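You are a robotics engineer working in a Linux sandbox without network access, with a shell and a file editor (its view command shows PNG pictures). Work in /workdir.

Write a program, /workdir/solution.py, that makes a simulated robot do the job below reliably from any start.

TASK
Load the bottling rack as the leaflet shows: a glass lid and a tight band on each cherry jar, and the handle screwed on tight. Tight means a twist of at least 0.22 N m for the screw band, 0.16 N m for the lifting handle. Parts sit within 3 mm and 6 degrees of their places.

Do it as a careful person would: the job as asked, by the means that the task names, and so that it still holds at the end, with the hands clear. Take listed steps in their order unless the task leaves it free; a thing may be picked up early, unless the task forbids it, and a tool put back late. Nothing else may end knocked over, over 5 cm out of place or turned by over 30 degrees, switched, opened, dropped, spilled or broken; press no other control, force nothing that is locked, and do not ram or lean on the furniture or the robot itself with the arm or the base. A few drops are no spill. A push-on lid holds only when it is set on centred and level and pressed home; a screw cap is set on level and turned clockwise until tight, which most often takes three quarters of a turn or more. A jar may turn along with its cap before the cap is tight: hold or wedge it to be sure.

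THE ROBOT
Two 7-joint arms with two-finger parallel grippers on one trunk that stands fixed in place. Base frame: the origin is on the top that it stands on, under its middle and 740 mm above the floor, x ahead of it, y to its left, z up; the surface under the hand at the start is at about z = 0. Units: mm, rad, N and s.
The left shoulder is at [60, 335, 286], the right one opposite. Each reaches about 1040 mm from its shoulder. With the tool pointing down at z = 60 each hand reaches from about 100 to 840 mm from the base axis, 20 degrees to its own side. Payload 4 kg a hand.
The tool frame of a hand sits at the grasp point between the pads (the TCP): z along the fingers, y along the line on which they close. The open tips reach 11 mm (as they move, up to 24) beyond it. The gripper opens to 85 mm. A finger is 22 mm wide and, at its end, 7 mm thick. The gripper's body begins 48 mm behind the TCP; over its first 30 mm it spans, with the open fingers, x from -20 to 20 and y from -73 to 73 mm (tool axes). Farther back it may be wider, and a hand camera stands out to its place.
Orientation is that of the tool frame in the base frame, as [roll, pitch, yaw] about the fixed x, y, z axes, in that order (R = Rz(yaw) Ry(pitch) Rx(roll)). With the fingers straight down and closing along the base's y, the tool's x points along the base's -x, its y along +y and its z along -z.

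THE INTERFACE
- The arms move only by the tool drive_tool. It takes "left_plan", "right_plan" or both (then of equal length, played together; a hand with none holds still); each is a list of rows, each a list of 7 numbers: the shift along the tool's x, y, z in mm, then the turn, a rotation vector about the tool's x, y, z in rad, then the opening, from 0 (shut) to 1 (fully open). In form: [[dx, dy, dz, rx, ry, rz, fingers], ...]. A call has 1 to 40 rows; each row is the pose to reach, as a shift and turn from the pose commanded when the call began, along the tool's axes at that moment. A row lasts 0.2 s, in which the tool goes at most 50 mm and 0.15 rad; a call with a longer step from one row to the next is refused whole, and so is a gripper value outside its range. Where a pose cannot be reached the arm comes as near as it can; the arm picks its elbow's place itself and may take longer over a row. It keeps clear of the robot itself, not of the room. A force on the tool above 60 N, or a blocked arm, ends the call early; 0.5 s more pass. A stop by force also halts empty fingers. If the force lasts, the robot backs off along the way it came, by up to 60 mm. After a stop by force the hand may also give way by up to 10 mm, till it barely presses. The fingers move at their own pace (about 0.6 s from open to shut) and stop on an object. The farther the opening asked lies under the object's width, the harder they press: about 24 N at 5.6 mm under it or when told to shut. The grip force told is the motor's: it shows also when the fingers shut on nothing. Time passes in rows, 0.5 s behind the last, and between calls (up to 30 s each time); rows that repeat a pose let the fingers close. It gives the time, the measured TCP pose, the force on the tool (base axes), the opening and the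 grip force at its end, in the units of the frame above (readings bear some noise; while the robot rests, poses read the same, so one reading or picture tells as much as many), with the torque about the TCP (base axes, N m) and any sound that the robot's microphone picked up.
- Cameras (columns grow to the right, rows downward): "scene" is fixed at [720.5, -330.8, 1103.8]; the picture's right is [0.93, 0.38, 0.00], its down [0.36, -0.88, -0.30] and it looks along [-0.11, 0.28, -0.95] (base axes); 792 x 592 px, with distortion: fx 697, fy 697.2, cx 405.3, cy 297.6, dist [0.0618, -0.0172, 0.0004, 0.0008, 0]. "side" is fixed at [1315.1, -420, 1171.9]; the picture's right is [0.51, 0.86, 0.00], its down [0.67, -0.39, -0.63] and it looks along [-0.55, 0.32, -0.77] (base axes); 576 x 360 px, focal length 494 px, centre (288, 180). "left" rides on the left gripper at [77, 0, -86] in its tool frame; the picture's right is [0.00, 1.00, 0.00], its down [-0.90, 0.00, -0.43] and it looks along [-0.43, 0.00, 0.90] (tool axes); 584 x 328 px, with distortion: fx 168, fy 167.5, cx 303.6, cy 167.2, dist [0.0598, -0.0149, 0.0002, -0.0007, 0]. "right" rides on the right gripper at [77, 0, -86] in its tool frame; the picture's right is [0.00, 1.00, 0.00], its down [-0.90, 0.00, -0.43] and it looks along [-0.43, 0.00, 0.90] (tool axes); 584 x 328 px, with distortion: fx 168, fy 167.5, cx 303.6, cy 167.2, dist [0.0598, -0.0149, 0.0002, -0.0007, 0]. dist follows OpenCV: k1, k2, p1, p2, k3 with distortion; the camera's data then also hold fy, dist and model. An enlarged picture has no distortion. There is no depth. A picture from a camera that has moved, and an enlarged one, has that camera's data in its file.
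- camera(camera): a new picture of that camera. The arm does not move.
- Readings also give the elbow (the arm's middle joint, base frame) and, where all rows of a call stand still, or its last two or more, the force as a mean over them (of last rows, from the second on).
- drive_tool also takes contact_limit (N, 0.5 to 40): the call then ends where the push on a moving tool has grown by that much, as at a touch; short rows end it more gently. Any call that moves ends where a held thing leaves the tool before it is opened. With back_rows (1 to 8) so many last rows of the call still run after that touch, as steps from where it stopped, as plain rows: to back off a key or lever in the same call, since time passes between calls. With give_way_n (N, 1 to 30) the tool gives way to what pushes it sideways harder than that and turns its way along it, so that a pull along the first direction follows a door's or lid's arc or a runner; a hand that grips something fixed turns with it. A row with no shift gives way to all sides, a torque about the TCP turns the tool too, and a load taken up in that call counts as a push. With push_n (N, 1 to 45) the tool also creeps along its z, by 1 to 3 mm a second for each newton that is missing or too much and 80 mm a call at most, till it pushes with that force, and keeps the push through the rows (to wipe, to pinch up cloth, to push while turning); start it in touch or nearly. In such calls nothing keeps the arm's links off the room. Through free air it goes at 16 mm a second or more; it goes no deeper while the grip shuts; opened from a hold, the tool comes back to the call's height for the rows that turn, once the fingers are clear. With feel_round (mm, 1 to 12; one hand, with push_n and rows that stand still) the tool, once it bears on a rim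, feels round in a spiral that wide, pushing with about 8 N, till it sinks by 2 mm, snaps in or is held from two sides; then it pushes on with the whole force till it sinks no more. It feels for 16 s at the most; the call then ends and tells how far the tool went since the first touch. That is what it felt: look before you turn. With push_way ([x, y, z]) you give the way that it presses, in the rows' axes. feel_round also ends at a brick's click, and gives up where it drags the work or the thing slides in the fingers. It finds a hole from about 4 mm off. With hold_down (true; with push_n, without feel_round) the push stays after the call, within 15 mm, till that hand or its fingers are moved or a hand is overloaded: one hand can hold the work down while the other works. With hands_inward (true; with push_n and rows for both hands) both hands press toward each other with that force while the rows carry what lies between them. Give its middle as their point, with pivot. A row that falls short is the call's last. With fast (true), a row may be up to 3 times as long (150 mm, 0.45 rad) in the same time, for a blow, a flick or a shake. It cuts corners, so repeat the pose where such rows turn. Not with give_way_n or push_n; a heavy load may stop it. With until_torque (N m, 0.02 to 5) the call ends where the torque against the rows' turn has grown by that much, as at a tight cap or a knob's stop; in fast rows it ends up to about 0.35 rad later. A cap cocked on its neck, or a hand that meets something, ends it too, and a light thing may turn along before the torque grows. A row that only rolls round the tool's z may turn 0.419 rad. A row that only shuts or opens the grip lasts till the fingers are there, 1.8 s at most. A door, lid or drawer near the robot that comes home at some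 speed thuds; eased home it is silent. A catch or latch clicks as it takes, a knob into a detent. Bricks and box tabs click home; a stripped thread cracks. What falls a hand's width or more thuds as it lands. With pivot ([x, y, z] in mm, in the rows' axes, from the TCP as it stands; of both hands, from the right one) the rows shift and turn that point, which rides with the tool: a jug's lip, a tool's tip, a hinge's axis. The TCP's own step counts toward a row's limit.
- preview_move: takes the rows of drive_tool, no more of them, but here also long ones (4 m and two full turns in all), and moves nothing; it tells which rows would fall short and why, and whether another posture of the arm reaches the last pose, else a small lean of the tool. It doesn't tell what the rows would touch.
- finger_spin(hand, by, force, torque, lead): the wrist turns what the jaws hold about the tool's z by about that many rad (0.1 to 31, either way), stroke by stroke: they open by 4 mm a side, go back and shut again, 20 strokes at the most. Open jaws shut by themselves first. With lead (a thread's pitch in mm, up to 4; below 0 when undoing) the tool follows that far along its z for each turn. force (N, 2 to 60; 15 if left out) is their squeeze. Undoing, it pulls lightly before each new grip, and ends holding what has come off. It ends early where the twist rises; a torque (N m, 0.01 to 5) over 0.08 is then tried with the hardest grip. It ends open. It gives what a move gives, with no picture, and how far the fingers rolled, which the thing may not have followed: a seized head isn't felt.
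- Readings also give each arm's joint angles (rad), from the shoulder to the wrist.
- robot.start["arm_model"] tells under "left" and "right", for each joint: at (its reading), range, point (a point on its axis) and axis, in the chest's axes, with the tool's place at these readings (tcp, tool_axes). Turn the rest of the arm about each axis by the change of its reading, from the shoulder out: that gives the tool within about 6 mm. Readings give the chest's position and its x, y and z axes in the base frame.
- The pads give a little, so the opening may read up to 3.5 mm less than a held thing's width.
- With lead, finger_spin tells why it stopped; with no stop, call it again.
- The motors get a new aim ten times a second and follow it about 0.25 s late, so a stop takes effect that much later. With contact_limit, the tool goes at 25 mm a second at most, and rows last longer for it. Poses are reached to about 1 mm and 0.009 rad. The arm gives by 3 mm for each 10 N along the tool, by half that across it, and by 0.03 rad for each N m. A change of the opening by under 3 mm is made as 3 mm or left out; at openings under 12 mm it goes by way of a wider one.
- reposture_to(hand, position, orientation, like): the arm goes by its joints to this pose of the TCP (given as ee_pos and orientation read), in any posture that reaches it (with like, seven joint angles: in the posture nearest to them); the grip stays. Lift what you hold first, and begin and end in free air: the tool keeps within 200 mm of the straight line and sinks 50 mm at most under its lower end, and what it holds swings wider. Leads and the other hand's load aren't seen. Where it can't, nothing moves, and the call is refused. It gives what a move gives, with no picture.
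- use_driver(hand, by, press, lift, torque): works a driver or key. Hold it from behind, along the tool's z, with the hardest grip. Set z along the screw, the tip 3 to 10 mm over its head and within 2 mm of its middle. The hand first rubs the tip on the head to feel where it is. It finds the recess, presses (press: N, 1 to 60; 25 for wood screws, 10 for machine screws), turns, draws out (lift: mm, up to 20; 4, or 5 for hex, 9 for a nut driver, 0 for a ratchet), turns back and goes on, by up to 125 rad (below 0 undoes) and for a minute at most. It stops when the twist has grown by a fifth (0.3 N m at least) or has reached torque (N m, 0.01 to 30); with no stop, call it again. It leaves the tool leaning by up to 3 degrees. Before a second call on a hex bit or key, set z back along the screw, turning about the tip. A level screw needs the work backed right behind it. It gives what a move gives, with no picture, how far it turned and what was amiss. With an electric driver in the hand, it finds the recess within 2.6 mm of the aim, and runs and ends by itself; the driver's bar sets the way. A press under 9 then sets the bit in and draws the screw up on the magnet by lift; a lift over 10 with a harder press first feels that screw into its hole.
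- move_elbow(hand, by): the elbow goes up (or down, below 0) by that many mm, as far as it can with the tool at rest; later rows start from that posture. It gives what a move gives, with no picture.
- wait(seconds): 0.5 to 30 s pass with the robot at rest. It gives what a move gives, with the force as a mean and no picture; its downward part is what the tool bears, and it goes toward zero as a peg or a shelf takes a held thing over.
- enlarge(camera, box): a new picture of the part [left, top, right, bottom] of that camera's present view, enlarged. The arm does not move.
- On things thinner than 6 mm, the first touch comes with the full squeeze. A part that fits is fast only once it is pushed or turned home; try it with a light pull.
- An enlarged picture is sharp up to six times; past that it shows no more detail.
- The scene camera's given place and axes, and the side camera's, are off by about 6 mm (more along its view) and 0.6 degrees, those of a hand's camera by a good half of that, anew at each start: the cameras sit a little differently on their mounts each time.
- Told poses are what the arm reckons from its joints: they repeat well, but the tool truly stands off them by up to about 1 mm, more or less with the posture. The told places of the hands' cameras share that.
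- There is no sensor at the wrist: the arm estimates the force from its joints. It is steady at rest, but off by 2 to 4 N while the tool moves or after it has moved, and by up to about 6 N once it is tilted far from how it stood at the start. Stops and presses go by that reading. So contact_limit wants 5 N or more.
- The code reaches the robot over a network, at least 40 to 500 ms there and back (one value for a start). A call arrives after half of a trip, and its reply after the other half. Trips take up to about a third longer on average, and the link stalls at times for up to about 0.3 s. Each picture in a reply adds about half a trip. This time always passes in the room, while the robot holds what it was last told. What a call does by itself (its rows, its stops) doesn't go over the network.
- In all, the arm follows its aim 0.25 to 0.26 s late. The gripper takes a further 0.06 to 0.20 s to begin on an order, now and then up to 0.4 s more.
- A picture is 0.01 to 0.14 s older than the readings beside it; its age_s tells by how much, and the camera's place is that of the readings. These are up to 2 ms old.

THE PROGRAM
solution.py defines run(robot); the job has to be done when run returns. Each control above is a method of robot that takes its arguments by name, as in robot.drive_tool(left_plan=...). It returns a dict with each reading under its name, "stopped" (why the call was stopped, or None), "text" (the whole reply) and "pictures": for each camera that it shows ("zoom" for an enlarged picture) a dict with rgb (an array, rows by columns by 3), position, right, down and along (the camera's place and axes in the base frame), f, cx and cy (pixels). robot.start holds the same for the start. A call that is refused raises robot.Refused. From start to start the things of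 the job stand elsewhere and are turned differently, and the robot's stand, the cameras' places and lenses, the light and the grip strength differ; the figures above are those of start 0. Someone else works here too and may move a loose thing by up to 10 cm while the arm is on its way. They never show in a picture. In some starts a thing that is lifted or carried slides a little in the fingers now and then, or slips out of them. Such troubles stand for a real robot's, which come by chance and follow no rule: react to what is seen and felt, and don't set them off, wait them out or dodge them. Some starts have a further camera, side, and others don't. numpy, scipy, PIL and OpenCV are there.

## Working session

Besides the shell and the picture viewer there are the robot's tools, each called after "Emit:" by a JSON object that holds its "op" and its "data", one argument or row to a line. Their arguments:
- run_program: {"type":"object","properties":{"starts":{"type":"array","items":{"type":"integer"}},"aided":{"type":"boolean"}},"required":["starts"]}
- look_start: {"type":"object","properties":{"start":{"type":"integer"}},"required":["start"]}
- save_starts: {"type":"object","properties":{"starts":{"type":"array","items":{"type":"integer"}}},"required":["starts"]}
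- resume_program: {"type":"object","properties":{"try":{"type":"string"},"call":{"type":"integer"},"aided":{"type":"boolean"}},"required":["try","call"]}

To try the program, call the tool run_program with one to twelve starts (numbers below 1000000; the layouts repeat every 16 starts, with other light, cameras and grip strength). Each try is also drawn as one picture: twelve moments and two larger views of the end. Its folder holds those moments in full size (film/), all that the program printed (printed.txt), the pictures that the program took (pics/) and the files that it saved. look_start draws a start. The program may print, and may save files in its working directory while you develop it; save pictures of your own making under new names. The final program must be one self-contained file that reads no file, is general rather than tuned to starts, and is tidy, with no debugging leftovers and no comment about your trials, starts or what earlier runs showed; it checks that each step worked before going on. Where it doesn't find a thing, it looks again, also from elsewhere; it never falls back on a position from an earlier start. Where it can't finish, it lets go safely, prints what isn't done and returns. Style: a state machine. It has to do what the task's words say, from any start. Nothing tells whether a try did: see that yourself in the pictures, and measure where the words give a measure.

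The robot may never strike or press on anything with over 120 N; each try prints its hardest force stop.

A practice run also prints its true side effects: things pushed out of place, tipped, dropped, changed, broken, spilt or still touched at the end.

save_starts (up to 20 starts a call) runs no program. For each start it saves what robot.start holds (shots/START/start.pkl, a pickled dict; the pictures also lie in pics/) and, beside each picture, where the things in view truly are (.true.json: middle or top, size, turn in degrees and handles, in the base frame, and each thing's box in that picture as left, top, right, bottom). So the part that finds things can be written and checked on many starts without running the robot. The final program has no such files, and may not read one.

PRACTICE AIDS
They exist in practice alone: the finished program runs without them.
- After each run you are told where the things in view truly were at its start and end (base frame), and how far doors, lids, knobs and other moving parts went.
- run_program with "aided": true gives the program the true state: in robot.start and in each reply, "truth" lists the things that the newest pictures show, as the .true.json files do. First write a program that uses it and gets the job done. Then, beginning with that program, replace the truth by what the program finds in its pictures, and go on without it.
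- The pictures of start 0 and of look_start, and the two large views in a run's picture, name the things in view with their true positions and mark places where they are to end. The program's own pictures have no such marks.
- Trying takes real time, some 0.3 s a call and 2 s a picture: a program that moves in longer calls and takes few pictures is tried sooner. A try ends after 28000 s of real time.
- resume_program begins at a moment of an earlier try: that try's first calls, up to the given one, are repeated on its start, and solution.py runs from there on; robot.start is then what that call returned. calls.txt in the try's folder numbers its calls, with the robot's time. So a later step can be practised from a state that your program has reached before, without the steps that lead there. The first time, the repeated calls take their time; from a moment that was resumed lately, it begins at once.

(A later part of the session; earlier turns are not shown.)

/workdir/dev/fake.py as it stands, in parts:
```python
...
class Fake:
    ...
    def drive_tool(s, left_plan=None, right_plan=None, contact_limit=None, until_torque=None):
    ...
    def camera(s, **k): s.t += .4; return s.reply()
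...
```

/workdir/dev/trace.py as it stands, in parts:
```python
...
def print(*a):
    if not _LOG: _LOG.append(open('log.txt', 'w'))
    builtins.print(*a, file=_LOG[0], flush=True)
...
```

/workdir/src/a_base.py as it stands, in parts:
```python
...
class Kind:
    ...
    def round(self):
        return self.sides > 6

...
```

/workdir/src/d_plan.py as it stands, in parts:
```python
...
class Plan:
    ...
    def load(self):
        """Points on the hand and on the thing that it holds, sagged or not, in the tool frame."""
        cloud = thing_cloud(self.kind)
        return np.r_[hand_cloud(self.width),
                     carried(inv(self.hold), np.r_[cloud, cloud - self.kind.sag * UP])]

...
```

```bash
cd /workdir && cat src/e_job.py
```

```text
# ------------------------------------------------------------------------------- the job

class State(Enum):
    SURVEY = auto()
    SEARCH = auto()
    CHOOSE = auto()
    APPROACH = auto()
    GRASP = auto()
    CARRY = auto()
    SET_ASIDE = auto()
    SET_IN = auto()
    SCREW = auto()
    RETAKE = auto()
    TIGHTEN = auto()
    LET_GO = auto()
    RECOVER = auto()
    FINISH = auto()


class Job:
    """The state machine: each state is a method that gives the next state."""
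    LIMITS = {"steps": 450, "setbacks": 24, "dead ends": 3, "wide searches": 6, "retakes": 3}

    def __init__(self, robot):
        self.link = Link(robot)
        self.arms = [Arm(self.link, side) for side in ("right", "left")]
        self.world = World()
        self.planner = Planner(self.world, self.arms)
        self.eyes = Eyes(self.link, self.arms, self.world)
        self.plan = None
        self.at_work = False    # the hand is down at a thing
        self.holding = False    # and carries it
        self.in_doubt = False   # things may have moved since the last survey
        self.count = Counter()

    def run(self):
        state = State.SURVEY
        while state is not State.FINISH:
            try:
                state = getattr(self, state.name.lower())()
            except Setback as setback:
                print(f"{state.name.lower()}: {setback}")
                self.count["setbacks"] += 1
                state = State.RECOVER
            self.count["steps"] += 1
            if any(self.count[name] > limit for name, limit in self.LIMITS.items()):
                state = State.FINISH
        self.finish()

    # Moves of an empty hand.

    def go(self, arm, goal, opening=None):
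        """Take the empty hand to a pose."""
        path, _ = self.planner.travel(arm, arm.joints, goal, self.planner.terrain())
        if path is None:
            raise Setback(f"the {arm.side} arm has no way to its next pose")
        arm.move(path, opening=opening)

    def park(self, arm):
        """Take an empty hand aside and bring its arm into the rest posture."""
        if arm.resting:
            return
        pose, terrain = arm.pose, self.planner.terrain()
        inward = arm.shoulder[:2] + (pose[:2, 3] - arm.shoulder[:2]) * 400 / norm(
            pose[:2, 3] - arm.shoulder[:2])
        for goal in (arm.rest, upright((*inward, arm.rest[2, 3]), heading(pose)) @ FLIP):
            path, _ = self.planner.travel(arm, arm.joints, goal, terrain)
            if path and arm.can_follow(path):
                arm.move(path, opening=FULL_OPENING)
                break
        else:
            arm.move([shift(z=max(0, arm.rest[2, 3] - pose[2, 3])) @ pose])
        arm.come_to_rest()

    def take_turn(self, arm):
        """Clear the table for one arm."""
        for other in self.arms:
            if other is not arm or arm.cramped:
                self.park(other)

    def views(self, arm, point, stations):
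        """Take the hand in turn to those stations round a point that it can reach.

        A station is a heading from the arm's own, a height and a level offset in tool axes."""
        bearing = np.arctan2(*(point[:2] - arm.shoulder[:2])[::-1])
        for angle, height, *offset in stations:
            path = self.planner.way_to_view(
                arm, upright((*point[:2], height), bearing + angle) @ FLIP @ shift(*offset))
            if path:
                arm.move(path, opening=FULL_OPENING)
                yield

    def scans(self):
        """Wide pictures from the hands: first from where they rest, then from over the table."""
        self.count["wide searches"] += 1
        for arm in self.arms:
            if arm.resting:
                yield self.eyes.scan(arm)
        for arm, distance in itertools.product(self.arms, (300, 600)):
            self.take_turn(arm)
            for _ in self.views(arm, np.array([distance, arm.shoulder[1] / 3, 0]), [(0, 330)]):
                yield self.eyes.scan(arm)

    def calibrate(self, arm):
        """Find how the hand's camera sits, from views of the rack all round."""
        stations = (-1.9, 130, -25, 35), (0, 230, -25), (0, 120, -25), (1.9, 130, -25, -35)
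        self.eyes.calibrate(arm, self.views(arm, self.world.rack.pose[:3, 3], stations))

    def examine(self, kind, point):
        """Look closely for a part near a point, with the arm that gets there best."""
        height = max(point[2], Terrain(self.world.fitted()).height(point, 30)) + kind.height + 45
        over = shift(*point[:2], height) @ FLIP
        stations = (-1.1, height), (1.1, height), (0, height), (0, height + 40, 0, 70)
        efforts = {arm: arm.resting + min(arm.strain(shift(*offset) @ over) + norm(offset) / 30
                                          for offset in grid(80, 40)) for arm in self.arms}
        for arm in sorted(self.arms, key=efforts.get):
            if efforts[arm] < np.inf:
                self.take_turn(arm)
                if not self.eyes.cameras[arm].calibrated:
                    self.calibrate(arm)
                if self.eyes.examine(arm, kind, point, self.views(arm, point, stations)):
                    return

    # Moves of the working hand.

    def grips(self):
        """Whether the fingers stand as wide as they should on the thing."""
        plan, width = self.plan, self.plan.arm.width
        return width > 4 and abs(width - plan.width + 0.5) < (9 if plan.place is None else 3.5)

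    def check_hold(self):
        if not self.grips():
            raise Setback(f"the {self.plan.kind.name} is not in the fingers as it was taken")

    def close_in(self):
        """Feel forward to the grasp and shut the fingers."""
        plan, arm = self.plan, self.plan.arm
        for _ in range(2):
            left = arm.feel_to(plan.grasp, 9)
            if left < 2:
                arm.grip(0)
                return self.check_hold()
        raise Setback(f"the fingers met something {left:.0f} mm before the grasp")

    def lower(self, beyond):
        """Lower the held thing till it bears; gives how high it then stands over its goal."""
        plan = self.plan
        for limit in (8, 8, 12):
            proud = plan.arm.feel_to(shift(z=-beyond) @ plan.release, limit) - beyond
            if proud < 2:
                break
        return proud

    def aim(self):
        """Look how the part sits in the hand and where its seat is, and hover over that."""
        plan, arm, kind = self.plan, self.plan.arm, self.plan.kind
        for _ in range(3):
            hold = self.eyes.look_in_hand(arm, kind, plan.hold)
            if hold is None:
                raise Setback(f"the {kind.name} doesn't sit in the fingers as it should")
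            held = Thing(kind, arm.pose @ inv(hold))
            plan.hold = hold
            plan.goal = turned_like(kind, self.eyes.look_at_seat(arm, held, plan.place), held.pose)
            error = inv(arm.pose) @ plan.hover
            arm.move([plan.hover], step=15)
            self.check_hold()
            if norm(error[:3, 3]) < 5 and tilt(error) < 0.06:
                return

    def regrip(self, depth):
        """Open, roll back as far as the wrist goes and take the part again, so far down."""
        plan, arm, kind = self.plan, self.plan.arm, self.plan.kind
        arm.grip(FULL_OPENING if kind is HANDLE else plan.width + PLAY)
        centred = plan.goal @ shift(z=-depth) @ plain_hold(kind, heading(inv(plan.goal) @ arm.pose))
        arm.move([centred])
        back = arm.room_to_roll(-1)
        if kind is HANDLE:
            back -= back % np.pi
        if back:
            arm.roll(-back)
        arm.move([centred @ turn(z=-back)])
        arm.grip(0)
        self.check_hold()

    def twist_band(self):
        """Turn a band on with the wrist's own strokes; gives whether it came tight."""
        arm = self.plan.arm
        for _ in range(3):
            reply = self.link.call("finger_spin", hand=arm.side, by=5.0, force=30, torque=0.33,
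                                   lead=1.5)
            arm.opening = min(arm.width / FULL_OPENING, 1.0)
            if "rose to the torque" in (reply["stopped"] or ""):
                return True
        return False

    def twist_handle(self):
        """Turn the handle on slowly up to its stop; gives whether it came tight."""
        arm = self.plan.arm
        for _ in range(20):
            if arm.room_to_roll(1) < 1.2:
                self.regrip(HANDLE.seat - HANDLE.home)
            idle = arm.twist
            _, stopped = arm.roll(min(arm.room_to_roll(1) - 0.3, 2), HANDLE.pitch, rate=0.07,
                                  until_torque=0.4)
            for _ in range(5 if stopped else 0):
                if arm.twist - idle > 0.5 and arm.twist > 0.45:
                    return True
                arm.roll(0.03)
        return False

    def free_hand(self):
        """Lower what the working hand holds till it bears, open and draw back."""
        plan, holding, self.holding = self.plan, self.holding, False
        if not self.at_work:
            return
        arm = plan.arm
        if holding and arm.width > 4:
            arm.feel_to(shift(z=-130) @ arm.pose, 8)
        if arm.width < plan.width + PLAY - 2:
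            arm.grip(plan.width + PLAY)
        self.at_work = False
        arm.move([plan.drawn_back(arm.pose)], step=25)

    # The states.

    def survey(self):
        """With both arms aside, find everything on the table."""
        for arm in self.arms:
            if self.world.rack is None and arm.pose[2, 3] < arm.rest[2, 3] - 40:
                arm.move([shift(z=arm.rest[2, 3] - arm.pose[2, 3]) @ arm.pose])
            self.park(arm)
        self.eyes.survey()
        self.in_doubt = False
        return State.CHOOSE if self.eyes.sees_all else State.SEARCH

    def search(self):
        """Look with the hands for what lacks; a part counts once it is seen from close by."""
        eyes, world = self.eyes, self.world
        scans, pictures = self.scans(), [eyes.overview]
        while not (eyes.rack_seen and world.leaflet) and (picture := next(scans, None)):
            pictures.append(picture)
        if not eyes.rack_seen:
            self.count["dead ends"] += 1
            raise Setback("the rack is not in sight")
        for picture in itertools.chain(pictures, scans):
            for kind in filter(world.missing, PARTS):
                for point in eyes.clues(picture, kind):
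                    if world.missing(kind):
                        self.examine(kind, point)
            if not world.lacks_parts:
                break
        eyes.end_search()
        return State.CHOOSE

    def choose(self):
        """Plan the next move that the leaflet asks for."""
        world, planner, kind = self.world, self.planner, self.world.next_kind()
        self.plan = None
        if self.in_doubt:
            return State.SURVEY
        if world.slack is not None:
            return State.RETAKE
        if kind is None:
            return State.FINISH
        for arm in self.arms:
            if arm.cramped:
                self.park(arm)
        if not any(world.stacks) and not world.is_flat(world.rack.pose):
            self.plan = planner.staging(world.rack)
        for thing in planner.candidates(kind):
            self.plan = self.plan or planner.fitting(thing) or planner.staging(thing)
        if self.plan:
            return State.APPROACH
        if not all(arm.resting for arm in self.arms):
            for arm in self.arms:
                self.park(arm)
            return State.CHOOSE
        self.count["dead ends"] += 1
        for thing in planner.candidates(kind):
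            self.eyes.lose(thing)
        raise Setback(f"no {kind.name} is in sight and in reach")

    def approach(self):
        """Go before the thing and look where exactly it is."""
        plan, arm, planner = self.plan, self.plan.arm, self.planner
        if not planner.has_the_table(arm):
            self.take_turn(arm)
            return State.CHOOSE
        if not self.eyes.cameras[arm].calibrated:
            self.calibrate(arm)
            return State.CHOOSE
        self.go(arm, plan.drawn_back(plan.grasp), opening=plan.width + PLAY)
        planned, was_flat = plan.grasp, tilt(plan.thing.pose) <= FLAT
        self.eyes.look_at(arm, plan.thing, 16)
        change = inv(planned) @ plan.grasp
        if (norm(change[:3, 3]) > 20 or tilt(change) > 0.2
                or was_flat != (tilt(plan.thing.pose) <= FLAT)
                or planner.hand_cost(plan, plan.grasp, planner.terrain(plan.thing)) == np.inf):
            return State.CHOOSE
        return State.GRASP

    def grasp(self):
        """Go close, look once more and take the thing."""
        plan, arm = self.plan, self.plan.arm
        self.at_work = True
        arm.move([plan.drawn_back(plan.grasp, 8)], step=25)
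        planned = plan.grasp
        self.eyes.look_at(arm, plan.thing, 4)
        if tilt(inv(planned) @ plan.grasp) > 0.3:
            raise Setback(f"the {plan.kind.name} doesn't lie as it seemed to")
        self.close_in()
        self.holding = True
        return State.CARRY

    def carry(self):
        """Lift the thing and take it over its goal."""
        plan, arm = self.plan, self.plan.arm
        path = self.planner.carry(plan, arm.joints, self.planner.terrain(plan.thing))
        if path is None:
            raise Setback(f"there is no way to carry the {plan.kind.name}")
        for leg in (path[:1], path[1:]):
            arm.move(leg, step=30)
            self.check_hold()
        return State.SET_ASIDE if plan.place is None else State.SET_IN

    def set_aside(self):
        """Lower the thing on its free spot."""
        plan, arm, planner = self.plan, self.plan.arm, self.planner
        hold = None if plan.kind is RACK else self.eyes.look_in_hand(arm, plan.kind, plan.hold)
        if hold is not None:
            seen = replace(plan, hold=hold)
            if planner.hand_cost(seen, seen.release, planner.terrain(plan.thing)) < np.inf:
                plan.hold = hold
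                arm.move([plan.arrival], step=15)
        self.lower(4 + plan.kind.sag)
        return State.LET_GO

    def set_in(self):
        """Lower the part into its seat, and make sure by feel that it went in."""
        plan, arm, kind = self.plan, self.plan.arm, self.plan.kind
        for _ in range(3):
            self.aim()
            proud = self.lower(5)
            self.check_hold()
            if -3.5 < proud < 2.5:
                self.holding = False
                self.world.loose.remove(plan.thing)
                self.world.put(kind, plan.place)
                return State.SCREW if kind.pitch else State.LET_GO
            print(f"the {kind.name} stands {proud:+.0f} mm from its seat")
            arm.move([plan.hover], step=15)
        raise Setback(f"the {kind.name} doesn't go into its seat")

    def screw(self):
        """Turn a band or the handle clockwise down its thread, stroke by stroke."""
        plan, arm, kind = self.plan, self.plan.arm, self.plan.kind
        hold = inv(plan.goal) @ arm.pose
        arm.move([plan.goal @ shift(z=-kind.pitch * angle / TAU) @ turn(z=-angle) @ hold
                  for angle in np.linspace(0, FIRST_TURN, 8)[1:]])
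        turned, free_run = FIRST_TURN, (kind.seat - kind.home) / kind.pitch * TAU - 0.7
        while turned < free_run:
            self.regrip(kind.pitch * turned / TAU)
            stroke = min(arm.room_to_roll(1), free_run - turned + 0.01)
            if stroke < 0.01:
                raise Setback("the wrist has no room to turn")
            turned += arm.roll(stroke, kind.pitch)[0]
        return State.TIGHTEN

    def retake(self):
        """Take hold again of a band or the handle that has not come tight."""
        world, place = self.world, self.world.slack
        kind = world.stacks[place][-1]
        thing = Thing(kind, world.seat(place, (kind.seat + kind.home) / 2))
        self.count["retakes"] += 1
        for _ in range(2):
            plan = self.plan = self.planner.retaking(thing, place)
            if plan is None:
                raise Setback(f"the {kind.name} can't be reached again")
            self.take_turn(plan.arm)
            self.go(plan.arm, plan.drawn_back(plan.grasp), opening=plan.width + PLAY)
            seen = self.eyes.seated(plan.arm, kind, place, play=10)
            if seen is None:
                self.eyes.lose_top(place)
                raise Setback(f"the {kind.name} is not on its thread")
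            thing.pose = thing.pose @ turn(z=heading(turned_like(kind, seen, thing.pose))
                                           - heading(thing.pose))
        plan.goal, self.at_work = world.seat(place, kind.seat), True
        plan.arm.move([plan.drawn_back(plan.grasp, 8)], step=25)
        self.close_in()
        return State.TIGHTEN

    def tighten(self):
        """Turn on till the twist has risen well over what counts as tight."""
        kind = self.plan.kind
        if not (self.twist_band() if kind is BAND else self.twist_handle()):
            raise Setback(f"the {kind.name} doesn't come tight")
        self.world.slack = None
        return State.LET_GO

    def let_go(self):
        """Open, draw back and look whether the thing stands as it should."""
        plan, arm, kind = self.plan, self.plan.arm, self.plan.kind
        pose = plan.thing.pose = arm.pose @ inv(plan.hold)
        self.holding = False
        self.free_hand()
        if plan.place is None:
            if tilt(plan.goal) < ON_ITS_SIDE - 0.1:
                point = middle(kind, pose)
                plan.thing.pose = upright((*point[:2], self.world.ground(point)), heading(pose))
            self.eyes.look_at(arm, plan.thing, 24)
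            if kind is RACK:
                self.calibrate(arm)
        elif self.eyes.seated(arm, kind, plan.place) is None:
            if not kind.pitch:
                self.eyes.lose_top(plan.place)
                raise Setback(f"the {kind.name} doesn't sit in its place")
            print(f"the {kind.name} at place {plan.place + 1} is tight, but may sit askew")
        return State.CHOOSE

    def recover(self):
        """Take back what is held, free the hand and look at everything anew."""
        plan, self.in_doubt = self.plan, True
        if plan is None:
            return State.SURVEY
        if self.holding:
            plan.arm.grip(0)
        if self.holding and plan.arm.width > 4 and plan.place is not None:
            if not self.grips():
                plan.hold = shift(z=plan.kind.sag) @ plan.hold
            plan.goal, plan.place = plan.thing.pose, None
            return State.CARRY
        if self.at_work:
            self.planner.failed.append(plan.grasp)
        if self.holding:
            point = middle(plan.kind, plan.arm.pose @ inv(plan.hold))
            level = self.planner.terrain(plan.thing).height(point, 0)
            plan.thing.pose = upright((*point[:2], level), heading(plan.thing.pose))
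        self.eyes.lose(plan.thing)
        self.free_hand()
        self.plan = None
        return State.SURVEY

    def finish(self):
        """Leave the hands empty and clear, and tell how far the job got."""
        for step in (self.free_hand, *(partial(self.park, arm) for arm in self.arms)):
            try:
                step()
            except Setback as setback:
                print(f"finish: {setback}")
        fitted = Counter(kind for stack in self.world.stacks for kind in stack)
        lacking = [f"{kind.count - fitted[kind]} x {kind.name} not fitted" for kind in PARTS
                   if fitted[kind] < kind.count]
        if self.world.slack is not None:
            lacking.append(f"the {self.world.stacks[self.world.slack][-1].name} is not tight")
        print("Not done: " + "; ".join(lacking) if lacking else "The rack is loaded.")


def run(robot):
    Job(robot).run()
```

```bash
cd /workdir && awk '$0 ~ /./' runs/027_start132/calls.txt | tail -95 | cut -c1-260 | head -80
```

```text
458 851.5 s drive_tool
459 852.5 s drive_tool
460 855.2 s drive_tool
461 856.2 s drive_tool
462 857.9 s drive_tool
463 860.8 s drive_tool
464 862.4 s drive_tool
465 863.3 s drive_tool
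466 866.2 s drive_tool
467 867.2 s drive_tool
468 868.7 s drive_tool
469 871.8 s drive_tool
470 874.2 s drive_tool
471 875.3 s drive_tool
472 878.2 s drive_tool
473 879.1 s drive_tool
474 880.7 s drive_tool
475 883.4 s drive_tool
476 885.0 s drive_tool
477 885.9 s drive_tool
478 888.8 s drive_tool
479 889.7 s drive_tool
480 891.3 s drive_tool
481 894.0 s drive_tool
482 895.5 s drive_tool
483 896.5 s drive_tool
484 899.4 s drive_tool
485 900.3 s drive_tool
486 902.1 s drive_tool
487 905.0 s drive_tool
488 907.0 s drive_tool
489 907.9 s drive_tool
490 910.8 s drive_tool
491 911.8 s drive_tool
492 913.3 s drive_tool
493 916.5 s drive_tool
494 918.0 s drive_tool
495 919.0 s drive_tool
496 921.8 s drive_tool
497 922.8 s drive_tool
498 924.5 s drive_tool
499 925.5 s drive_tool
500 928.7 s drive_tool
501 929.4 s drive_tool
502 930.2 s drive_tool
503 931.0 s drive_tool
504 931.7 s drive_tool
505 932.5 s drive_tool
506 933.9 s drive_tool
507 934.7 s drive_tool
508 935.4 s drive_tool
509 936.2 s drive_tool
510 936.9 s drive_tool
511 937.7 s drive_tool
512 943.3 s drive_tool
513 944.8 s drive_tool
514 945.8 s drive_tool
515 949.1 s drive_tool
516 950.1 s drive_tool
517 952.0 s drive_tool
518 952.9 s drive_tool
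519 953.0 s preview_move
520 957.8 s drive_tool
521 962.9 s reposture_to
522 963.0 s enlarge
523 963.1 s enlarge
524 963.3 s enlarge
525 963.4 s enlarge
526 963.5 s enlarge
527 963.7 s enlarge
528 963.8 s enlarge
529 963.9 s enlarge
530 964.0 s enlarge
531 979.2 s preview_move
532 983.8 s drive_tool
533 983.8 s enlarge
534 984.7 s preview_move
535 986.4 s drive_tool
536 986.5 s enlarge
537 988.4 s drive_tool
```

```bash
cd /workdir && cat src/c_motion.py; cat dev/sum.py | head -60; ls dev
```

```text
# ------------------------------------------------------------------------------- free space

FULL_OPENING = 85.0


def finger_reach(width):
    """How far the finger tips stand out beyond the TCP at an opening."""
    return np.sqrt(57.15 ** 2 - (width / 2 - 5.7) ** 2) - 32.75


def hand_boxes(width):
    """Fingers, links and camera as boxes (x range, y range, z range) in the tool frame."""
    half, tip = width / 2, finger_reach(width)
    span = max(67, half + 32.5)
    fingers = [((-11, 11), (half, half + 7.5), (tip - 38, tip)),
               ((-11, 11), (half, half + 13.5), (tip - 42, tip - 7)),
               ((-14, 14), (half, half + 29), (tip - 60, tip - 40))]
    return fingers + [(x, (-y[1], -y[0]), z) for x, y, z in fingers] + [
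        ((-20, 20), (-span, span), (-95, -40)), ((-56, -30), (-18, 18), (-123, -80)),
        ((62, 100), (-14, 14), (-120, -80)), ((38, 82), (-46, 46), (-190, -130))]


@lru_cache(None)
def hand_cloud(width):
    """Points on the hand's surface in the tool frame, densest at the finger tips."""
    clouds = [ring(39 if z > -150 else 48, z, 20) for z in range(-85, -360, -22)]
    for box in hand_boxes(width):
        spacing = 5 if box[2][1] > 0 else 12 if box[2][0] > -130 else 30
        points = corners(*(np.linspace(a, b, int((b - a) / spacing) + 2) for a, b in box))
        clouds.append(points[(points[:, :, None] == np.array(box)).any(axis=(1, 2))])
    return np.concatenate(clouds)


@lru_cache(None)
def thing_cloud(kind):
    """Points on the outside of a thing, in its frame."""
    points = np.concatenate(outline(kind))
    if kind is RACK:
        edge = np.linspace(-80, 80, 17)
        points = np.r_[corners(edge, (-80, 80), (0,)), corners((-80, 80), edge, (0,))]
    return np.r_[points, ring(min(kind.radius, kind.width / 2), 0)]


class Terrain:
    """The height of whatever stands at each place of the table."""
    CELL = 2.0
    ORIGIN = np.array([-250.0, -850.0])
    SHAPE = (700, 850)
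    TRUNK = ((0, 0, 55), (60, 330, 55), (60, -330, 55))

    def __init__(self, things):
        grid = np.zeros(self.SHAPE, np.float32)
        solids = [solid for thing in things for solid in thing.solids()]
        solids += [ring(radius, 330) + (x, y, 0) for x, y, radius in self.TRUNK]
        for solid in sorted(solids, key=lambda points: points[:, 2].max()):
            cells = np.rint((solid[:, :2] - self.ORIGIN) / self.CELL).astype(np.int32)
            cv2.fillConvexPoly(grid, cv2.convexHull(cells[:, ::-1].copy()), solid[:, 2].max())
        self.grids = {0: grid}

    def gap(self, points, margin):
        """The least height of points (..., n, 3) over all that stands within the margin."""
        if margin not in self.grids:
            size = 2 * int(margin / self.CELL) + 1
            disc = cv2.getStructuringElement(cv2.MORPH_ELLIPSE, (size, size))
            self.grids[margin] = cv2.dilate(self.grids[0], disc)
        cells = np.rint((points[..., :2] - self.ORIGIN) / self.CELL).astype(int)
        cells = np.clip(cells, 0, np.array(self.SHAPE) - 1)
        return (points[..., 2] - self.grids[margin][cells[..., 0], cells[..., 1]]).min(axis=-1)

    def height(self, point, margin):
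        """The height of the tallest thing within the margin of a point."""
        return point[2] - self.gap(point[None], margin)

    def crowding(self, cloud, poses):
        """A cost for how close the cloud comes to the things; infinite where it meets one."""
        points = np.concatenate([carried(pose, cloud) for pose in poses])
        for margin, cost in ((14, 0.0), (8, 0.5), (4, 2.0), (0, 5.0)):
            if self.gap(points, margin) > 1:
                return cost
        return np.inf

    def routes(self, arm, cloud, start, goal, roll, gap, step, floor=0, shun=None):
        """Paths from start to goal over or round the things, the best first.

        The best ones are low and keep away from a pose to shun; the last lies farthest out."""
        a, b = start[:3, 3], goal[:3, 3]
        length = apart(start, goal)
        leans = lean(start), lean(goal)
        count = int(max(length / step, (abs(roll) + norm(leans[1] - leans[0])) / 0.13)) + 2
        shares = np.linspace(0, 1, 2 * count + 1)
        turns = np.array([turn(*(leans[0] + share * (leans[1] - leans[0])))
                          @ turn(z=heading(start) + share * roll) @ FLIP for share in shares])
        clouds = cloud @ turns[:, :3, :3].transpose(0, 2, 1)
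        aside = np.cross(UP, b - a) / max(length, 1)
        ways = []
        for bow in (0, -40, 40, -80, 80, -140, 140):
            if abs(bow) > 0.8 * length:
                continue
            points = a + np.outer(shares, b - a) + np.outer(bow * np.sin(np.pi * shares), aside)
            points[:, 2] = max(min(a[2], b[2]), floor)
            points[:, 2] += np.maximum(gap - self.gap(clouds + points[:, None], 14), 0)
            points[:, 2] = np.maximum(points[:, 2], arm.lowest(points, turns[:, :3, 2]))
            points[[0, -1], 2] = np.maximum(points[[0, -1], 2], (a[2], b[2]))
            run = np.r_[0, np.cumsum(norm(np.diff(points[:, :2], axis=0), axis=1))]
            away = np.maximum(np.abs(run - run[:, None]) - 15, 0)
            z = (points[:, 2] - away).max(axis=1)
            points[:, 2] = np.minimum(np.maximum.accumulate(z),
                                      np.maximum.accumulate(z[::-1])[::-1])
            strides = norm(np.diff(np.r_[[a], points, [b]], axis=0), axis=1)
            heights = np.r_[points[:, 2], b[2]] - min(a[2], b[2])
            near = 0 if shun is None else 105 - norm(points[:, :2] - shun[:2, 3], axis=1)
            risk = 12 * strides[:-1] * np.clip(near / 45, 0, 1.5) ** 2
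            ways.append((strides @ (1 + heights / 40) + risk.sum(), points))
        best = [points for _, points in sorted(ways, key=lambda way: way[0])]
        outer = max(best, key=lambda points: norm((points[count] - arm.shoulder)[:2]))
        for points in [points for k, points in enumerate(best) if k < 3 or points is outer]:
            turns[:, :3, 3] = points
            yield [turns[0].copy(), *turns[::2].copy(), goal]


def in_steps(start, path, step, swing=0.14):
    """The path with poses put in between, so that no stride is longer than asked."""
    poses = []
    for a, b in zip([start, *path], path):
        stride, spin = b[:3, 3] - a[:3, 3], rotation_vector(inv(a) @ b)
        count = int(max(norm(stride) / step, norm(spin) / swing)) + 1
        poses += [shift(*stride * k / count) @ a @ turn(*spin * k / count)
                  for k in range(1, count + 1)]
    return poses


def as_rows(start, poses, opening):
    """Rows for the tool drive; their rotation vectors run on smoothly past half a turn."""
    rows, last = [], np.zeros(3)
    for move in inv(start) @ np.array(poses):
        spin = rotation_vector(move)
        last = min(spin, spin * (1 - TAU / max(norm(spin), 1e-9)) if spin.any() else spin,
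                   key=lambda option: norm(option - last))
        rows.append([float(value) for value in (*move[:3, 3], *last, opening)])
    return rows


# ------------------------------------------------------------------------------- arms

class Link:
    """Calls the robot and keeps its newest readings."""

    def __init__(self, robot):
        self.robot = robot
        self.readings = dict(robot.start)

    def call(self, name, **arguments):
        try:
            reply = getattr(self.robot, name)(**arguments)
        except self.robot.Refused as refusal:
            raise Setback(f"{name} was refused: {refusal}") from refusal
        self.readings.update(reply)
        return reply


class Arm:
    """One arm with its hand: its kinematics and its basic moves."""
    REST = np.array([-0.6, 0.03, 0.0, 1.66, 0.0, 1.45, 0.0])
    WRIST = 309.5

    def __init__(self, link, side):
        self.link, self.side = link, side
        start = link.robot.start
        model = {key: np.array(value) for key, value in start["arm_model"][side].items()}
        self.chest = shift(*start["chest position"])
        self.chest[:3, :3] = np.array(start["chest axes"]).T
        self.tool = shift(*model["tcp"])
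        self.tool[:3, :3] = model["tool_axes"].T
        self.zero, self.limits = model["at"], model["range"]
        self.axes, self.pivots = model["axis"], model["point"]
        self.cross = np.array([np.cross(np.eye(3), axis) for axis in self.axes])
        self.shoulder = carried(self.chest, self.pivots[1])
        self.roll_sign = np.sign(self.axes[6] @ self.tool[:3, 2])
        self.rest = self.forward(self.REST)[0]
        self.resting = False
        self.opening = min(self.width / FULL_OPENING, 1.0)

    def reading(self, name):
        return np.array(self.link.readings[f"{self.side}_{name}"], float)

    @property
    def pose(self):
        pose = shift(*self.reading("ee_pos"))
        pose[:3, :3] = Rotation.from_euler("xyz", self.reading("orientation")).as_matrix()
        return pose

    @property
    def joints(self):
        return self.reading("joint angles")

    @property
    def width(self):
        return float(self.reading("grip_width"))

    @property
    def twist(self):
        """The torque against a clockwise turn of the tool, in N m."""
        return -self.reading("ft_torque") @ self.pose[:3, 2]

    @property
    def cramped(self):
        """Whether the elbow has swung far round or the wrist is near to flipping over."""
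        joints = self.joints
        return not self.resting and (abs(joints[4]) > 1.3 or joints[5] < 0.35)

    def forward(self, joints):
        """The tool's pose, and each joint's axis and pivot."""
        angles = (joints - self.zero)[:, None, None]
        links = np.tile(np.eye(4), (7, 1, 1))
        links[:, :3, :3] += np.sin(angles) * self.cross
        links[:, :3, :3] += (1 - np.cos(angles)) * (self.cross @ self.cross)
        links[:, :3, 3] = self.pivots - np.einsum("kij,kj->ki", links[:, :3, :3], self.pivots)
        frames = np.array(list(itertools.accumulate([self.chest, *links], np.matmul))[1:])
        axes = np.einsum("kij,kj->ki", frames[:, :3, :3], self.axes)
        pivots = np.einsum("kij,kj->ki", frames[:, :3, :3], self.pivots) + frames[:, :3, 3]
        return frames[-1] @ self.tool, axes, pivots

    def solids(self):
        """Convex point sets that enclose the arm with its hand."""
        pivots = self.forward(self.joints)[2]
        spine = [(*self.shoulder[:2], 0), *pivots[[1, 3, 5]], carried(self.pose, (0, 0, -30))]
        ball = np.r_[ring(72, 0, 8), ring(42, 58, 4), ring(42, -58, 4)]
        return [np.r_[ball + a, ball + b] for a, b in zip(spine, spine[1:])]

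    def follow(self, joints, path):
        """The joint angles after a path, or None if it leads to a limit or a bad posture."""
        for goal in in_steps(self.forward(joints)[0], path, 50):
            before = joints
            for _ in range(8):
                pose, axes, pivots = self.forward(joints)
                error = np.r_[(goal[:3, 3] - pose[:3, 3]) / 1000,
                              0.3 * rotation_vector(goal[:3, :3] @ pose[:3, :3].T)]
                if norm(error) < 1e-3:
                    break
                slope = np.r_[np.cross(axes, pose[:3, 3] - pivots).T / 1000, 0.3 * axes.T]
                joints = joints + slope.T @ np.linalg.solve(
                    slope @ slope.T + 1e-4 * np.eye(6), error)
            else:
                return None
            room = np.minimum(joints - self.limits[:, 0], self.limits[:, 1] - joints)
            if (room.min() < 0.1 or joints[1] < -0.3 or pivots[3, 2] < 330
                    or np.abs(joints - before).max() > 0.6):
                return None
        return joints

    def strain(self, *poses):
        """A cost for poses near the ends of the arm's reach; infinite beyond them."""
        spans = [norm(carried(pose, (0, 0, -self.WRIST)) - self.shoulder) for pose in poses]
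        if max(spans) > 718 or min(spans) < 282:
            return np.inf
        return (max(0, max(spans) - 660) / 40) ** 2 + (max(0, 400 - min(spans)) / 60) ** 2

    def lowest(self, points, axes):
        """The least heights of the TCP over points at which the wrist clears the shoulder."""
        level = norm((points - self.WRIST * axes - self.shoulder)[:, :2], axis=1)
        rise = np.sqrt(np.maximum(295 ** 2 - level ** 2, 0))
        return np.where(rise > 0, self.shoulder[2] + rise + self.WRIST * axes[:, 2], 0)

    def roll_between(self, joints, start, goal):
        """The change of heading from start to goal that keeps the last joint in its range."""
        bearings = [np.arctan2(*(pose[:2, 3] - self.shoulder[:2])[::-1]) for pose in (start, goal)]
        swing = wrapped(bearings[1] - bearings[0])
        wound = -self.roll_sign * joints[6]
        return wrapped(wound + heading(goal) - heading(start) - swing) - wound + swing

    def can_follow(self, path):
        """Whether the robot itself finds the whole path in reach."""
        poses = in_steps(self.pose, path, 60, 0.4)
        picks = np.unique(np.linspace(0, len(poses) - 1, 40).round().astype(int))
        rows = as_rows(self.pose, [poses[k] for k in picks], self.opening)
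        reply = self.link.call("preview_move", **{f"{self.side}_plan": rows})
        return "fall short" not in reply["text"]

    def drive(self, rows, **options):
        """Play rows; gives the reason if they were stopped."""
        self.resting = False
        return self.link.call("drive_tool", **{f"{self.side}_plan": rows}, **options)["stopped"]

    def move(self, path, step=45, opening=None):
        """Go along a path through free air."""
        if opening is not None:
            self.opening = min(opening / FULL_OPENING, 1.0)
        poses = in_steps(self.pose, path, step) + [path[-1]]
        while poses:
            rows = as_rows(self.pose, poses[:40], self.opening)
            rows = list(itertools.takewhile(lambda r: norm(r[3:6]) < 2.95, rows))
            stopped = self.drive(rows)
            if stopped:
                raise Setback(f"the {self.side} arm was stopped: {stopped}")
            if norm(self.pose[:3, 3] - poses[len(rows) - 1][:3, 3]) > 10:
                raise Setback(f"the {self.side} arm fell short")
            del poses[:len(rows)]

    def feel_to(self, goal, limit):
        """Go slowly toward a pose till a touch; gives the distance that is left."""
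        poses = in_steps(self.pose, [goal], max(4, norm(goal[:3, 3] - self.pose[:3, 3]) / 35))
        stopped = self.drive(as_rows(self.pose, poses, self.opening), contact_limit=limit)
        if stopped and "as much as was asked" not in stopped:
            raise Setback(f"the {self.side} arm was stopped: {stopped}")
        return norm(goal[:3, 3] - self.pose[:3, 3])

    def grip(self, width):
        """Open the fingers to a width, or shut them."""
        self.opening = min(width / FULL_OPENING, 1.0)
        self.drive([[0.0] * 6 + [self.opening]] * 2)

    def roll(self, angle, lead=0.0, rate=0.4, **options):
        """Roll about the tool's z, clockwise for a tool that points down, following a thread.

        Gives the angle that the tool rolled and the reason if it was stopped."""
        count = int(abs(angle) / rate) + 1
        before, joint = self.pose, self.joints[6]
        stopped = self.drive([[0.0, 0.0, float(part * lead / TAU), 0.0, 0.0, float(part),
                               self.opening] for part in np.linspace(0, angle, count + 1)[1:]],
                             **options)
        guess = (self.joints[6] - joint) * self.roll_sign * 1.2
        return guess + wrapped(heading(before) - heading(self.pose) - guess), stopped

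    def room_to_roll(self, sense):
        """The angle that the tool can roll from here in the sense +1 or -1."""
        joints, pose, angle = self.joints, self.pose, 0.0
        while angle < TAU:
            joints = self.follow(joints, [pose @ turn(z=sense * (angle + 0.2))])
            if joints is None or abs(joints[6]) > 2.8 and joints[6] * sense * self.roll_sign > 0:
                break
            angle += 0.2
        return angle

    def come_to_rest(self):
        """Go by the joints to the rest posture, unless the arm is near it; only from high up."""
        if np.abs(self.joints - self.REST).max() > 0.4 or apart(self.pose, self.rest) > 30:
            angles = Rotation.from_matrix(self.rest[:3, :3]).as_euler("xyz")
            self.link.call("reposture_to", hand=self.side, position=self.rest[:3, 3].tolist(),
                           orientation=angles.tolist(), like=self.REST.tolist())
        self.resting = True
"""Summary of runs: usage sum.py NNN [maxlines] [starts...]"""
import sys, glob, re
for d in sorted(glob.glob(f'/workdir/runs/{sys.argv[1]}_start*'), key=lambda d: int(d.split('start')[1])):
    if sys.argv[3:] and d.split('start')[1] not in sys.argv[3:]: continue
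    L = open(d + '/log.txt').read().split('\n')
    print('==', d.split('_')[-1], L[-2][:6], 'moves', sum('] grasp' in l for l in L), 'staged', sum('] set_aside' in l for l in L), 'examined', sum('~ examine' in l for l in L), '|', L[-3][:110])
    n = 0
    for i, l in enumerate(L[:-3]):
        m = re.search(r'slid \[(.*?)\] (\d+)', l); e = re.search(r'err \[(.*?)\]', l)
        odd = (l and not l.startswith(('[', '    ~', '    |', '    * ')) or '~ held' in l and 'FAILED' in l or re.search(r'placed #\d+ False', l) or '~ search' in l or 'NO LEAF' in l or '~ examine' in l
               or l.startswith('    |') and not re.search('rolled|rose to the torque|torque against|torque grew|fall short|left the tool', l)
               or m and (max(abs(float(x)) for x in m[1].split()) > 4 or int(m[2]) > 5) or e and max(abs(float(x)) for x in e[1].split()) > 2.5
               or '] choose' in l and 'None' in l and int(re.search(r'tilt (\d+)', l)[1]) > 35)
        l = re.sub(r' +', ' ', l.strip()).replace('; the commanded pose is now the measured one', '').replace('the right arm was stopped: stopped in', '').replace('the left arm was stopped: stopped in', '').replace('. ', ' ').replace('[ ', '[')
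        if odd and n < int((sys.argv + [8])[2]): print(' ', i + 1, l[:130]); n += 1
build.sh
cases.pkl
data.py
e1.py
e2.py
e3.py
e4.py
e5.py
e6.py
ed.py
f1.py
f2.py
f3.py
f4.py
f5.py
f6.py
f7.py
f8.py
f9.py
fake.py
fk.sh
g1.py
g2.py
g3.py
g4.py
g5.py
iktest.py
lab.py
mess.py
mont.py
plab.py
pr.sh
record.py
src_v1
sum.py
trace.py
truth_eyes.py
truth_things.py
vis.py
xlib.py
```

```bash
cd /workdir && cat dev/record.py; python3 - <<'E'
import pickle, numpy as np
r=pickle.load(open('runs/027_start132/record.pkl','rb'))
print(type(r), len(r))
x=r[-30] if isinstance(r,list) else r
print(type(x), x.keys() if isinstance(x,dict) else [type(a) for a in x])
E
```

```text
# ---- development only: records pictures and compares what is found with the truth
import pickle
_REC = []; _CTX = {}
def _truth(link):
    try: return true_things(link.readings['truth']) if 'truth' in link.readings else None
    except Exception: return None
def _err(link, kind, pose):
    T = _truth(link); T = [t for t in T or [] if t.kind is kind]
    if not T or pose is None: return ''
    t = min(T, key=lambda t: norm(middle(kind, t.pose) - middle(kind, pose)))
    h = 0 if kind.round or tilt(t.pose) > .7 else np.degrees(wrapped(heading(pose) - heading(t.pose), TAU / max(kind.sides, 2)))
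    return 'err %s tilt %.0f/%.0f yaw %.1f' % ((middle(kind, pose) - middle(kind, t.pose)).round(1), np.degrees(tilt(pose)), np.degrees(tilt(t.pose)), h)
_enl = Camera.enlarged
def _enlarged(self, centre, share):
    p = _enl(self, centre, share); w = _CTX['eyes'].world; d = self.link.readings['pictures']['zoom']
    _REC.append(dict(_CTX['meta'], cam=self.name, t=self.link.readings['t'], truth=self.link.readings.get('truth'), pic={k: v for k, v in d.items() if k != 'rgb'}, tool=self.carrier,
                     width=self.arm.width if self.arm else None, mount=self.mount.pose, screens=p.screens, stacks=[[k.name for k in s] for s in w.stacks],
                     joints={a.side: a.joints for a in self.arms}, world=[(t.kind.name, t.pose.copy()) for t in [w.board, w.leaflet, w.rack] + w.loose if t]))
    pickle.dump(_REC, open('record.pkl', 'wb')); return p
Camera.enlarged = _enlarged
_SC = []; _PO = []
def _scored(owner, name):
    f = getattr(owner, name) if owner else globals()[name]
    def g(*a, **k):
        r = f(*a, **k); _SC.append('%.2f' % r[0]); _PO[:] = [r[1]]; return r
    setattr(owner, name, g) if owner else globals().__setitem__(name, g)
_scored(Finder, 'near'); _scored(Finder, 'seated'); _scored(Finder, 'fallen'); _scored(None, 'find_in_hand'); _scored(None, 'fitted')
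def _watched(name, tag, meta, report):
    f = getattr(Eyes, name)
    def g(self, *a, **k):
        _CTX.update(eyes=self, meta=dict(meta(self, *a), tag=tag)); _SC.clear(); _PO[:] = [None]; n = len(_REC)
        try: r = f(self, *a, **k)
        except Setback: print('    ~', tag, '#%d' % n, 'FAILED', _SC[-2:]); raise
        print('    ~', tag, '#%d' % n, report(self, self.scene.link, r, *a)); return r
    setattr(Eyes, name, g)
def _world(e, L, r, *a):
    w = e.world; T = _truth(L); s = 'stacks %s loose %s' % ([len(x) for x in w.stacks], ' '.join(t.kind.name[0] + ('%.0f' % np.degrees(tilt(t.pose)) if tilt(t.pose) > FLAT else '') for t in w.loose))
    if w.rack: s += ' rack %s %.0f' % (w.rack.pose[:3, 3].round(1), np.degrees(heading(w.rack.pose)))
    if w.board: s += ' board %s' % w.board.pose[:2, 3].round(1)
    return s + (' NO LEAFLET' if not w.leaflet else '')
_watched('survey', 'survey', lambda e: {}, _world)
_watched('scan', 'search', lambda e, arm: {}, _world)
_watched('end_search', 'end', lambda e: {}, _world)
_watched('examine', 'examine', lambda e, arm, kind, point, v: dict(kind=kind.name, centre=point), lambda e, L, r, arm, kind, point, v: '%s at %s: %s %s missing %d' % (kind.name, point.round(), _SC[-1:], _err(L, kind, _PO[0]), e.world.missing(kind)))
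_watched('calibrate', 'calib', lambda e, arm, v: {}, lambda e, L, r, arm, v: _err(L, RACK, e.world.rack.pose) + ' ' + _world(e, L, r))
_watched('look_at', 'look', lambda e, arm, t, reach: dict(kind=t.kind.name, guess=t.pose.copy(), reach=reach), lambda e, L, r, arm, t, reach: '%s %s moved %.1f tilt %.0f %s' % (t.kind.name, _SC[-1], norm(t.pose[:3, 3] - _CTX['meta']['guess'][:3, 3]), np.degrees(tilt(t.pose)), _err(L, t.kind, t.pose)))
_watched('look_in_hand', 'held', lambda e, arm, k, hold: dict(kind=k.name, guess=arm.pose @ inv(hold)), lambda e, L, r, arm, k, hold: '%s FAILED' % _SC[-1] if r is None else '%s slid %s %.0f %s' % (_SC[-1], ((arm.pose @ inv(r) - arm.pose @ inv(hold))[:3, 3]).round(1), np.degrees(tilt(r @ inv(hold))), _err(L, k, arm.pose @ inv(r))))
_watched('look_at_seat', 'seat', lambda e, arm, held, place: dict(kind=held.kind.name, place=place, guess=held.pose), lambda e, L, r, arm, held, place: '%s jar %s %s' % (_SC, (inv(e.world.seat(place, 0)) @ r)[:2, 3].round(1), _err(L, JAR, r @ shift(z=JAR.home - held.kind.seat)) if held.kind.round else _err(L, RACK, e.world.rack.pose)))
_watched('seated', 'placed', lambda e, arm, kind, place: dict(kind=kind.name, place=place), lambda e, L, r, arm, kind, place: '%s %s %s' % (r is not None, _SC[-1], _err(L, kind, _PO[0])))
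_lower = Job.lower
def _lowered(self, beyond):
    r = _lower(self, beyond); print('    ~ proud %.1f' % r); return r
Job.lower = _lowered
<class 'list'> 144
<class 'dict'> dict_keys(['kind', 'guess', 'reach', 'tag', 'cam', 't', 'truth', 'pic', 'tool', 'width', 'mount', 'screens', 'stacks', 'joints', 'world'])
```

```bash
cd /workdir && cat > solution.py <<'E'
import numpy as np
from scipy.spatial.transform import Rotation
def show(tag, r):
    R = Rotation.from_euler("xyz", r["right_orientation"]).as_matrix()
    rack = [t for t in r.get("truth", []) if 'rack' in str(t.get('name', t))][:1]
    print(tag, 'twist %.3f' % (-np.array(r["right_ft_torque"]) @ R[:, 2]), 'w', r["right_grip_width"], 'gf', r["right_gripper_force"], 'yaw %.3f' % r["right_orientation"][2], 'z', r["right_ee_pos"][2], np.round(r["right_wrist_force"],1), (r.get("stopped") or '')[:50])
def roll(robot, angle, lead=0, rate=0.4, **o):
    n = int(abs(angle) / rate) + 1
    return robot.drive_tool(right_plan=[[0, 0, float(p * lead / 6.283), 0, 0, float(p), 0] for p in np.linspace(0, angle, n + 1)[1:]], **o)
def run(robot):
    show('start', robot.start)
    show('roll', roll(robot, 2, 1.5, 0.07, until_torque=0.4))
    for k in range(14):
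        show('nudge', roll(robot, 0.03))
    r = robot.camera(camera='scene')
E
grep -n "HANDLE = " -A3 src/a_base.py; grep -n "BAND = " -A3 src/a_base.py; grep -h "tighten z" runs/02[4-7]_start*/log.txt | grep "w 1[678]" | awk '{for(i=1;i<=NF;i++) if($i=="Tz") print $2, $(i+1)}' | tr '\n' ';'
```

```text
129:HANDLE = Kind("handle", 34, 120, 18, 2, entry=24, seat=17, home=12, pitch=1.25, sag=14)
130-RACK = Kind("rack", 106, 24, 8, 2)
131-BOARD = Kind("board", 398, 10, 0, 2)
132-LEAFLET = Kind("leaflet", 231, 265, 0, 1)
128:BAND = Kind("band", 26, 21, 52, 24, entry=87, seat=76, home=68, pitch=5.0, sag=4)
129-HANDLE = Kind("handle", 34, 120, 18, 2, entry=24, seat=17, home=12, pitch=1.25, sag=14)
130-RACK = Kind("rack", 106, 24, 8, 2)
131-BOARD = Kind("board", 398, 10, 0, 2)
+4 0.86;+6 1.07;+4 0.84;+16 0.89;+4 0.48;+5 0.82;+5 0.51;+4 0.56;+9 0.91;+5 0.66;+5 0.57;+61 0.46;+24 0.59;+179 0.67;+139 0.54;+4 0.58;+10 0.90;+5 0.54;+5 0.69;+10 0.50;+5 0.49;+5 0.58;+5 0.74;+19 0.91;+4 0.88;+5 0.59;+8 0.86;
```

Emit:
{"op": "resume_program", "data": {
  "try": "027_start132",
  "call": 499,
  "aided": true
}}

```text
start 132: the program ran to its end; ended at 939 s after 16 calls; force stops 0; side effects: bt handle is still touched; picture: runs/028_start132/film.png
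truly, at the start (base frame, mm): bottling rack middle [430.0, -44.0, 22.0], turned 0.0 degrees; cherry jar middle [197.0, 120.0, 46.0], turned 43.0 degrees; glass seal lid middle [506.0, 137.0, 12.0], turned 106.0 degrees; cherry jar middle [331.0, 96.0, 46.0], turned 147.0 degrees; glass seal lid middle [481.0, -193.0, 7.0], turned -46.0 degrees; cherry jar middle [130.0, -84.0, 46.0], turned 0.0 degrees; glass seal lid middle [684.0, 105.0, 17.0], turned 7.0 degrees; cherry jar middle [240.0, -84.0, 46.0], turned 0.0 degrees; glass seal lid middle [668.0, -24.0, 17.0], turned 0.0 degrees; screw band middle [828.0, -102.0, 11.0], turned -82.0 degrees; screw band middle [747.0, 85.0, 21.0], turned 94.0 degrees; screw band middle [799.0, -12.0, 21.0], turned 150.0 degrees; screw band middle [756.0, -119.0, 21.0], turned 0.0 degrees; lifting handle middle [580.0, 71.0, 70.0], turned 0.0 degrees; bottling board middle [430.0, -24.0, 11.0], turned 0.0 degrees; bottling rack leaflet middle [800.0, 246.0, 133.0], turned 1.0 degrees
truly, at the end (base frame, mm): bottling rack middle [430.0, -44.0, 22.0], turned 0.0 degrees; cherry jar middle [386.0, -86.0, 53.0], turned 60.0 degrees; glass seal lid middle [387.0, 0.0, 90.0], turned 112.0 degrees; cherry jar middle [472.0, -86.0, 53.0], turned 121.0 degrees; glass seal lid middle [472.0, -86.0, 90.0], turned -51.0 degrees; cherry jar middle [387.0, -1.0, 53.0], turned 2.0 degrees; glass seal lid middle [386.0, -86.0, 90.0], turned 5.0 degrees; cherry jar middle [473.0, 0.0, 53.0], turned 1.0 degrees; glass seal lid middle [473.0, 0.0, 90.0], turned -7.0 degrees; screw band middle [386.0, -86.0, 88.0], turned 74.0 degrees; screw band middle [473.0, 0.0, 88.0], turned -97.0 degrees; screw band middle [387.0, -1.0, 88.0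], turned -29.0 degrees; screw band middle [472.0, -86.0, 88.0], turned 152.0 degrees; lifting handle middle [430.0, -44.0, 82.0], turned -1.0 degrees; bottling board middle [430.0, -24.0, 11.0], turned 0.0 degrees
start twist -0.138 w 17.6 gf 31.0 yaw 0.672 z 143.4 [ 3.6 -1.7  0. ] 
roll twist -0.319 w 17.6 gf 30.6 yaw 0.087 z 143.2 [ 1.4 -1.6 -1.6] stopped in row 9 (right hand): the torque grew by 
nudge twist 0.211 w 17.6 gf 30.4 yaw 0.079 z 143.2 [ 1.4 -1.7 -1.6] 
nudge twist 0.221 w 17.6 gf 30.8 yaw 0.047 z 143.2 [ 1.1 -1.9 -2.2] 
nudge twist 0.160 w 17.6 gf 31.1 yaw 0.018 z 143.2 [ 1.4 -1.5 -1.7] 
nudge twist 0.191 w 17.6 gf 31.2 yaw -0.012 z 143.2 [ 1.3 -1.7 -1.2] 
nudge twist 0.611 w 18.0 gf 31.0 yaw -0.031 z 143.2 [ 1.9 -2.1 -0.9] 
nudge twist 0.721 w 18.8 gf 30.9 yaw -0.056 z 143.2 [ 1.9 -2.5 -0.8] 
nudge twist 0.721 w 19.2 gf 30.3 yaw -0.086 z 143.2 [ 2.3 -1.8 -0.6] 
nudge twist 0.711 w 19.9 gf 30.6 yaw -0.117 z 143.1 [ 1.7 -2.1 -0.8] 
nudge twist 0.711 w 20.8 gf 31.1 yaw -0.141 z 143.1 [ 1.4 -2.4 -1.2] 
nudge twist 0.750 w 21.6 gf 30.2 yaw -0.171 z 143.1 [ 1.1 -3.  -1.7] 
nudge twist 0.810 w 22.3 gf 31.0 yaw -0.205 z 143.0 [ 1.4 -2.4 -1.9] 
nudge twist 0.870 w 22.8 gf 31.1 yaw -0.227 z 143.0 [ 0.7 -2.5 -1.8] 
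nudge twist 0.930 w 23.6 gf 31.1 yaw -0.258 z 142.9 [ 0.2 -1.9 -2.3] 
nudge twist 0.940 w 24.4 gf 31.2 yaw -0.286 z 142.9 [ 0.7 -1.  -2. ]
```

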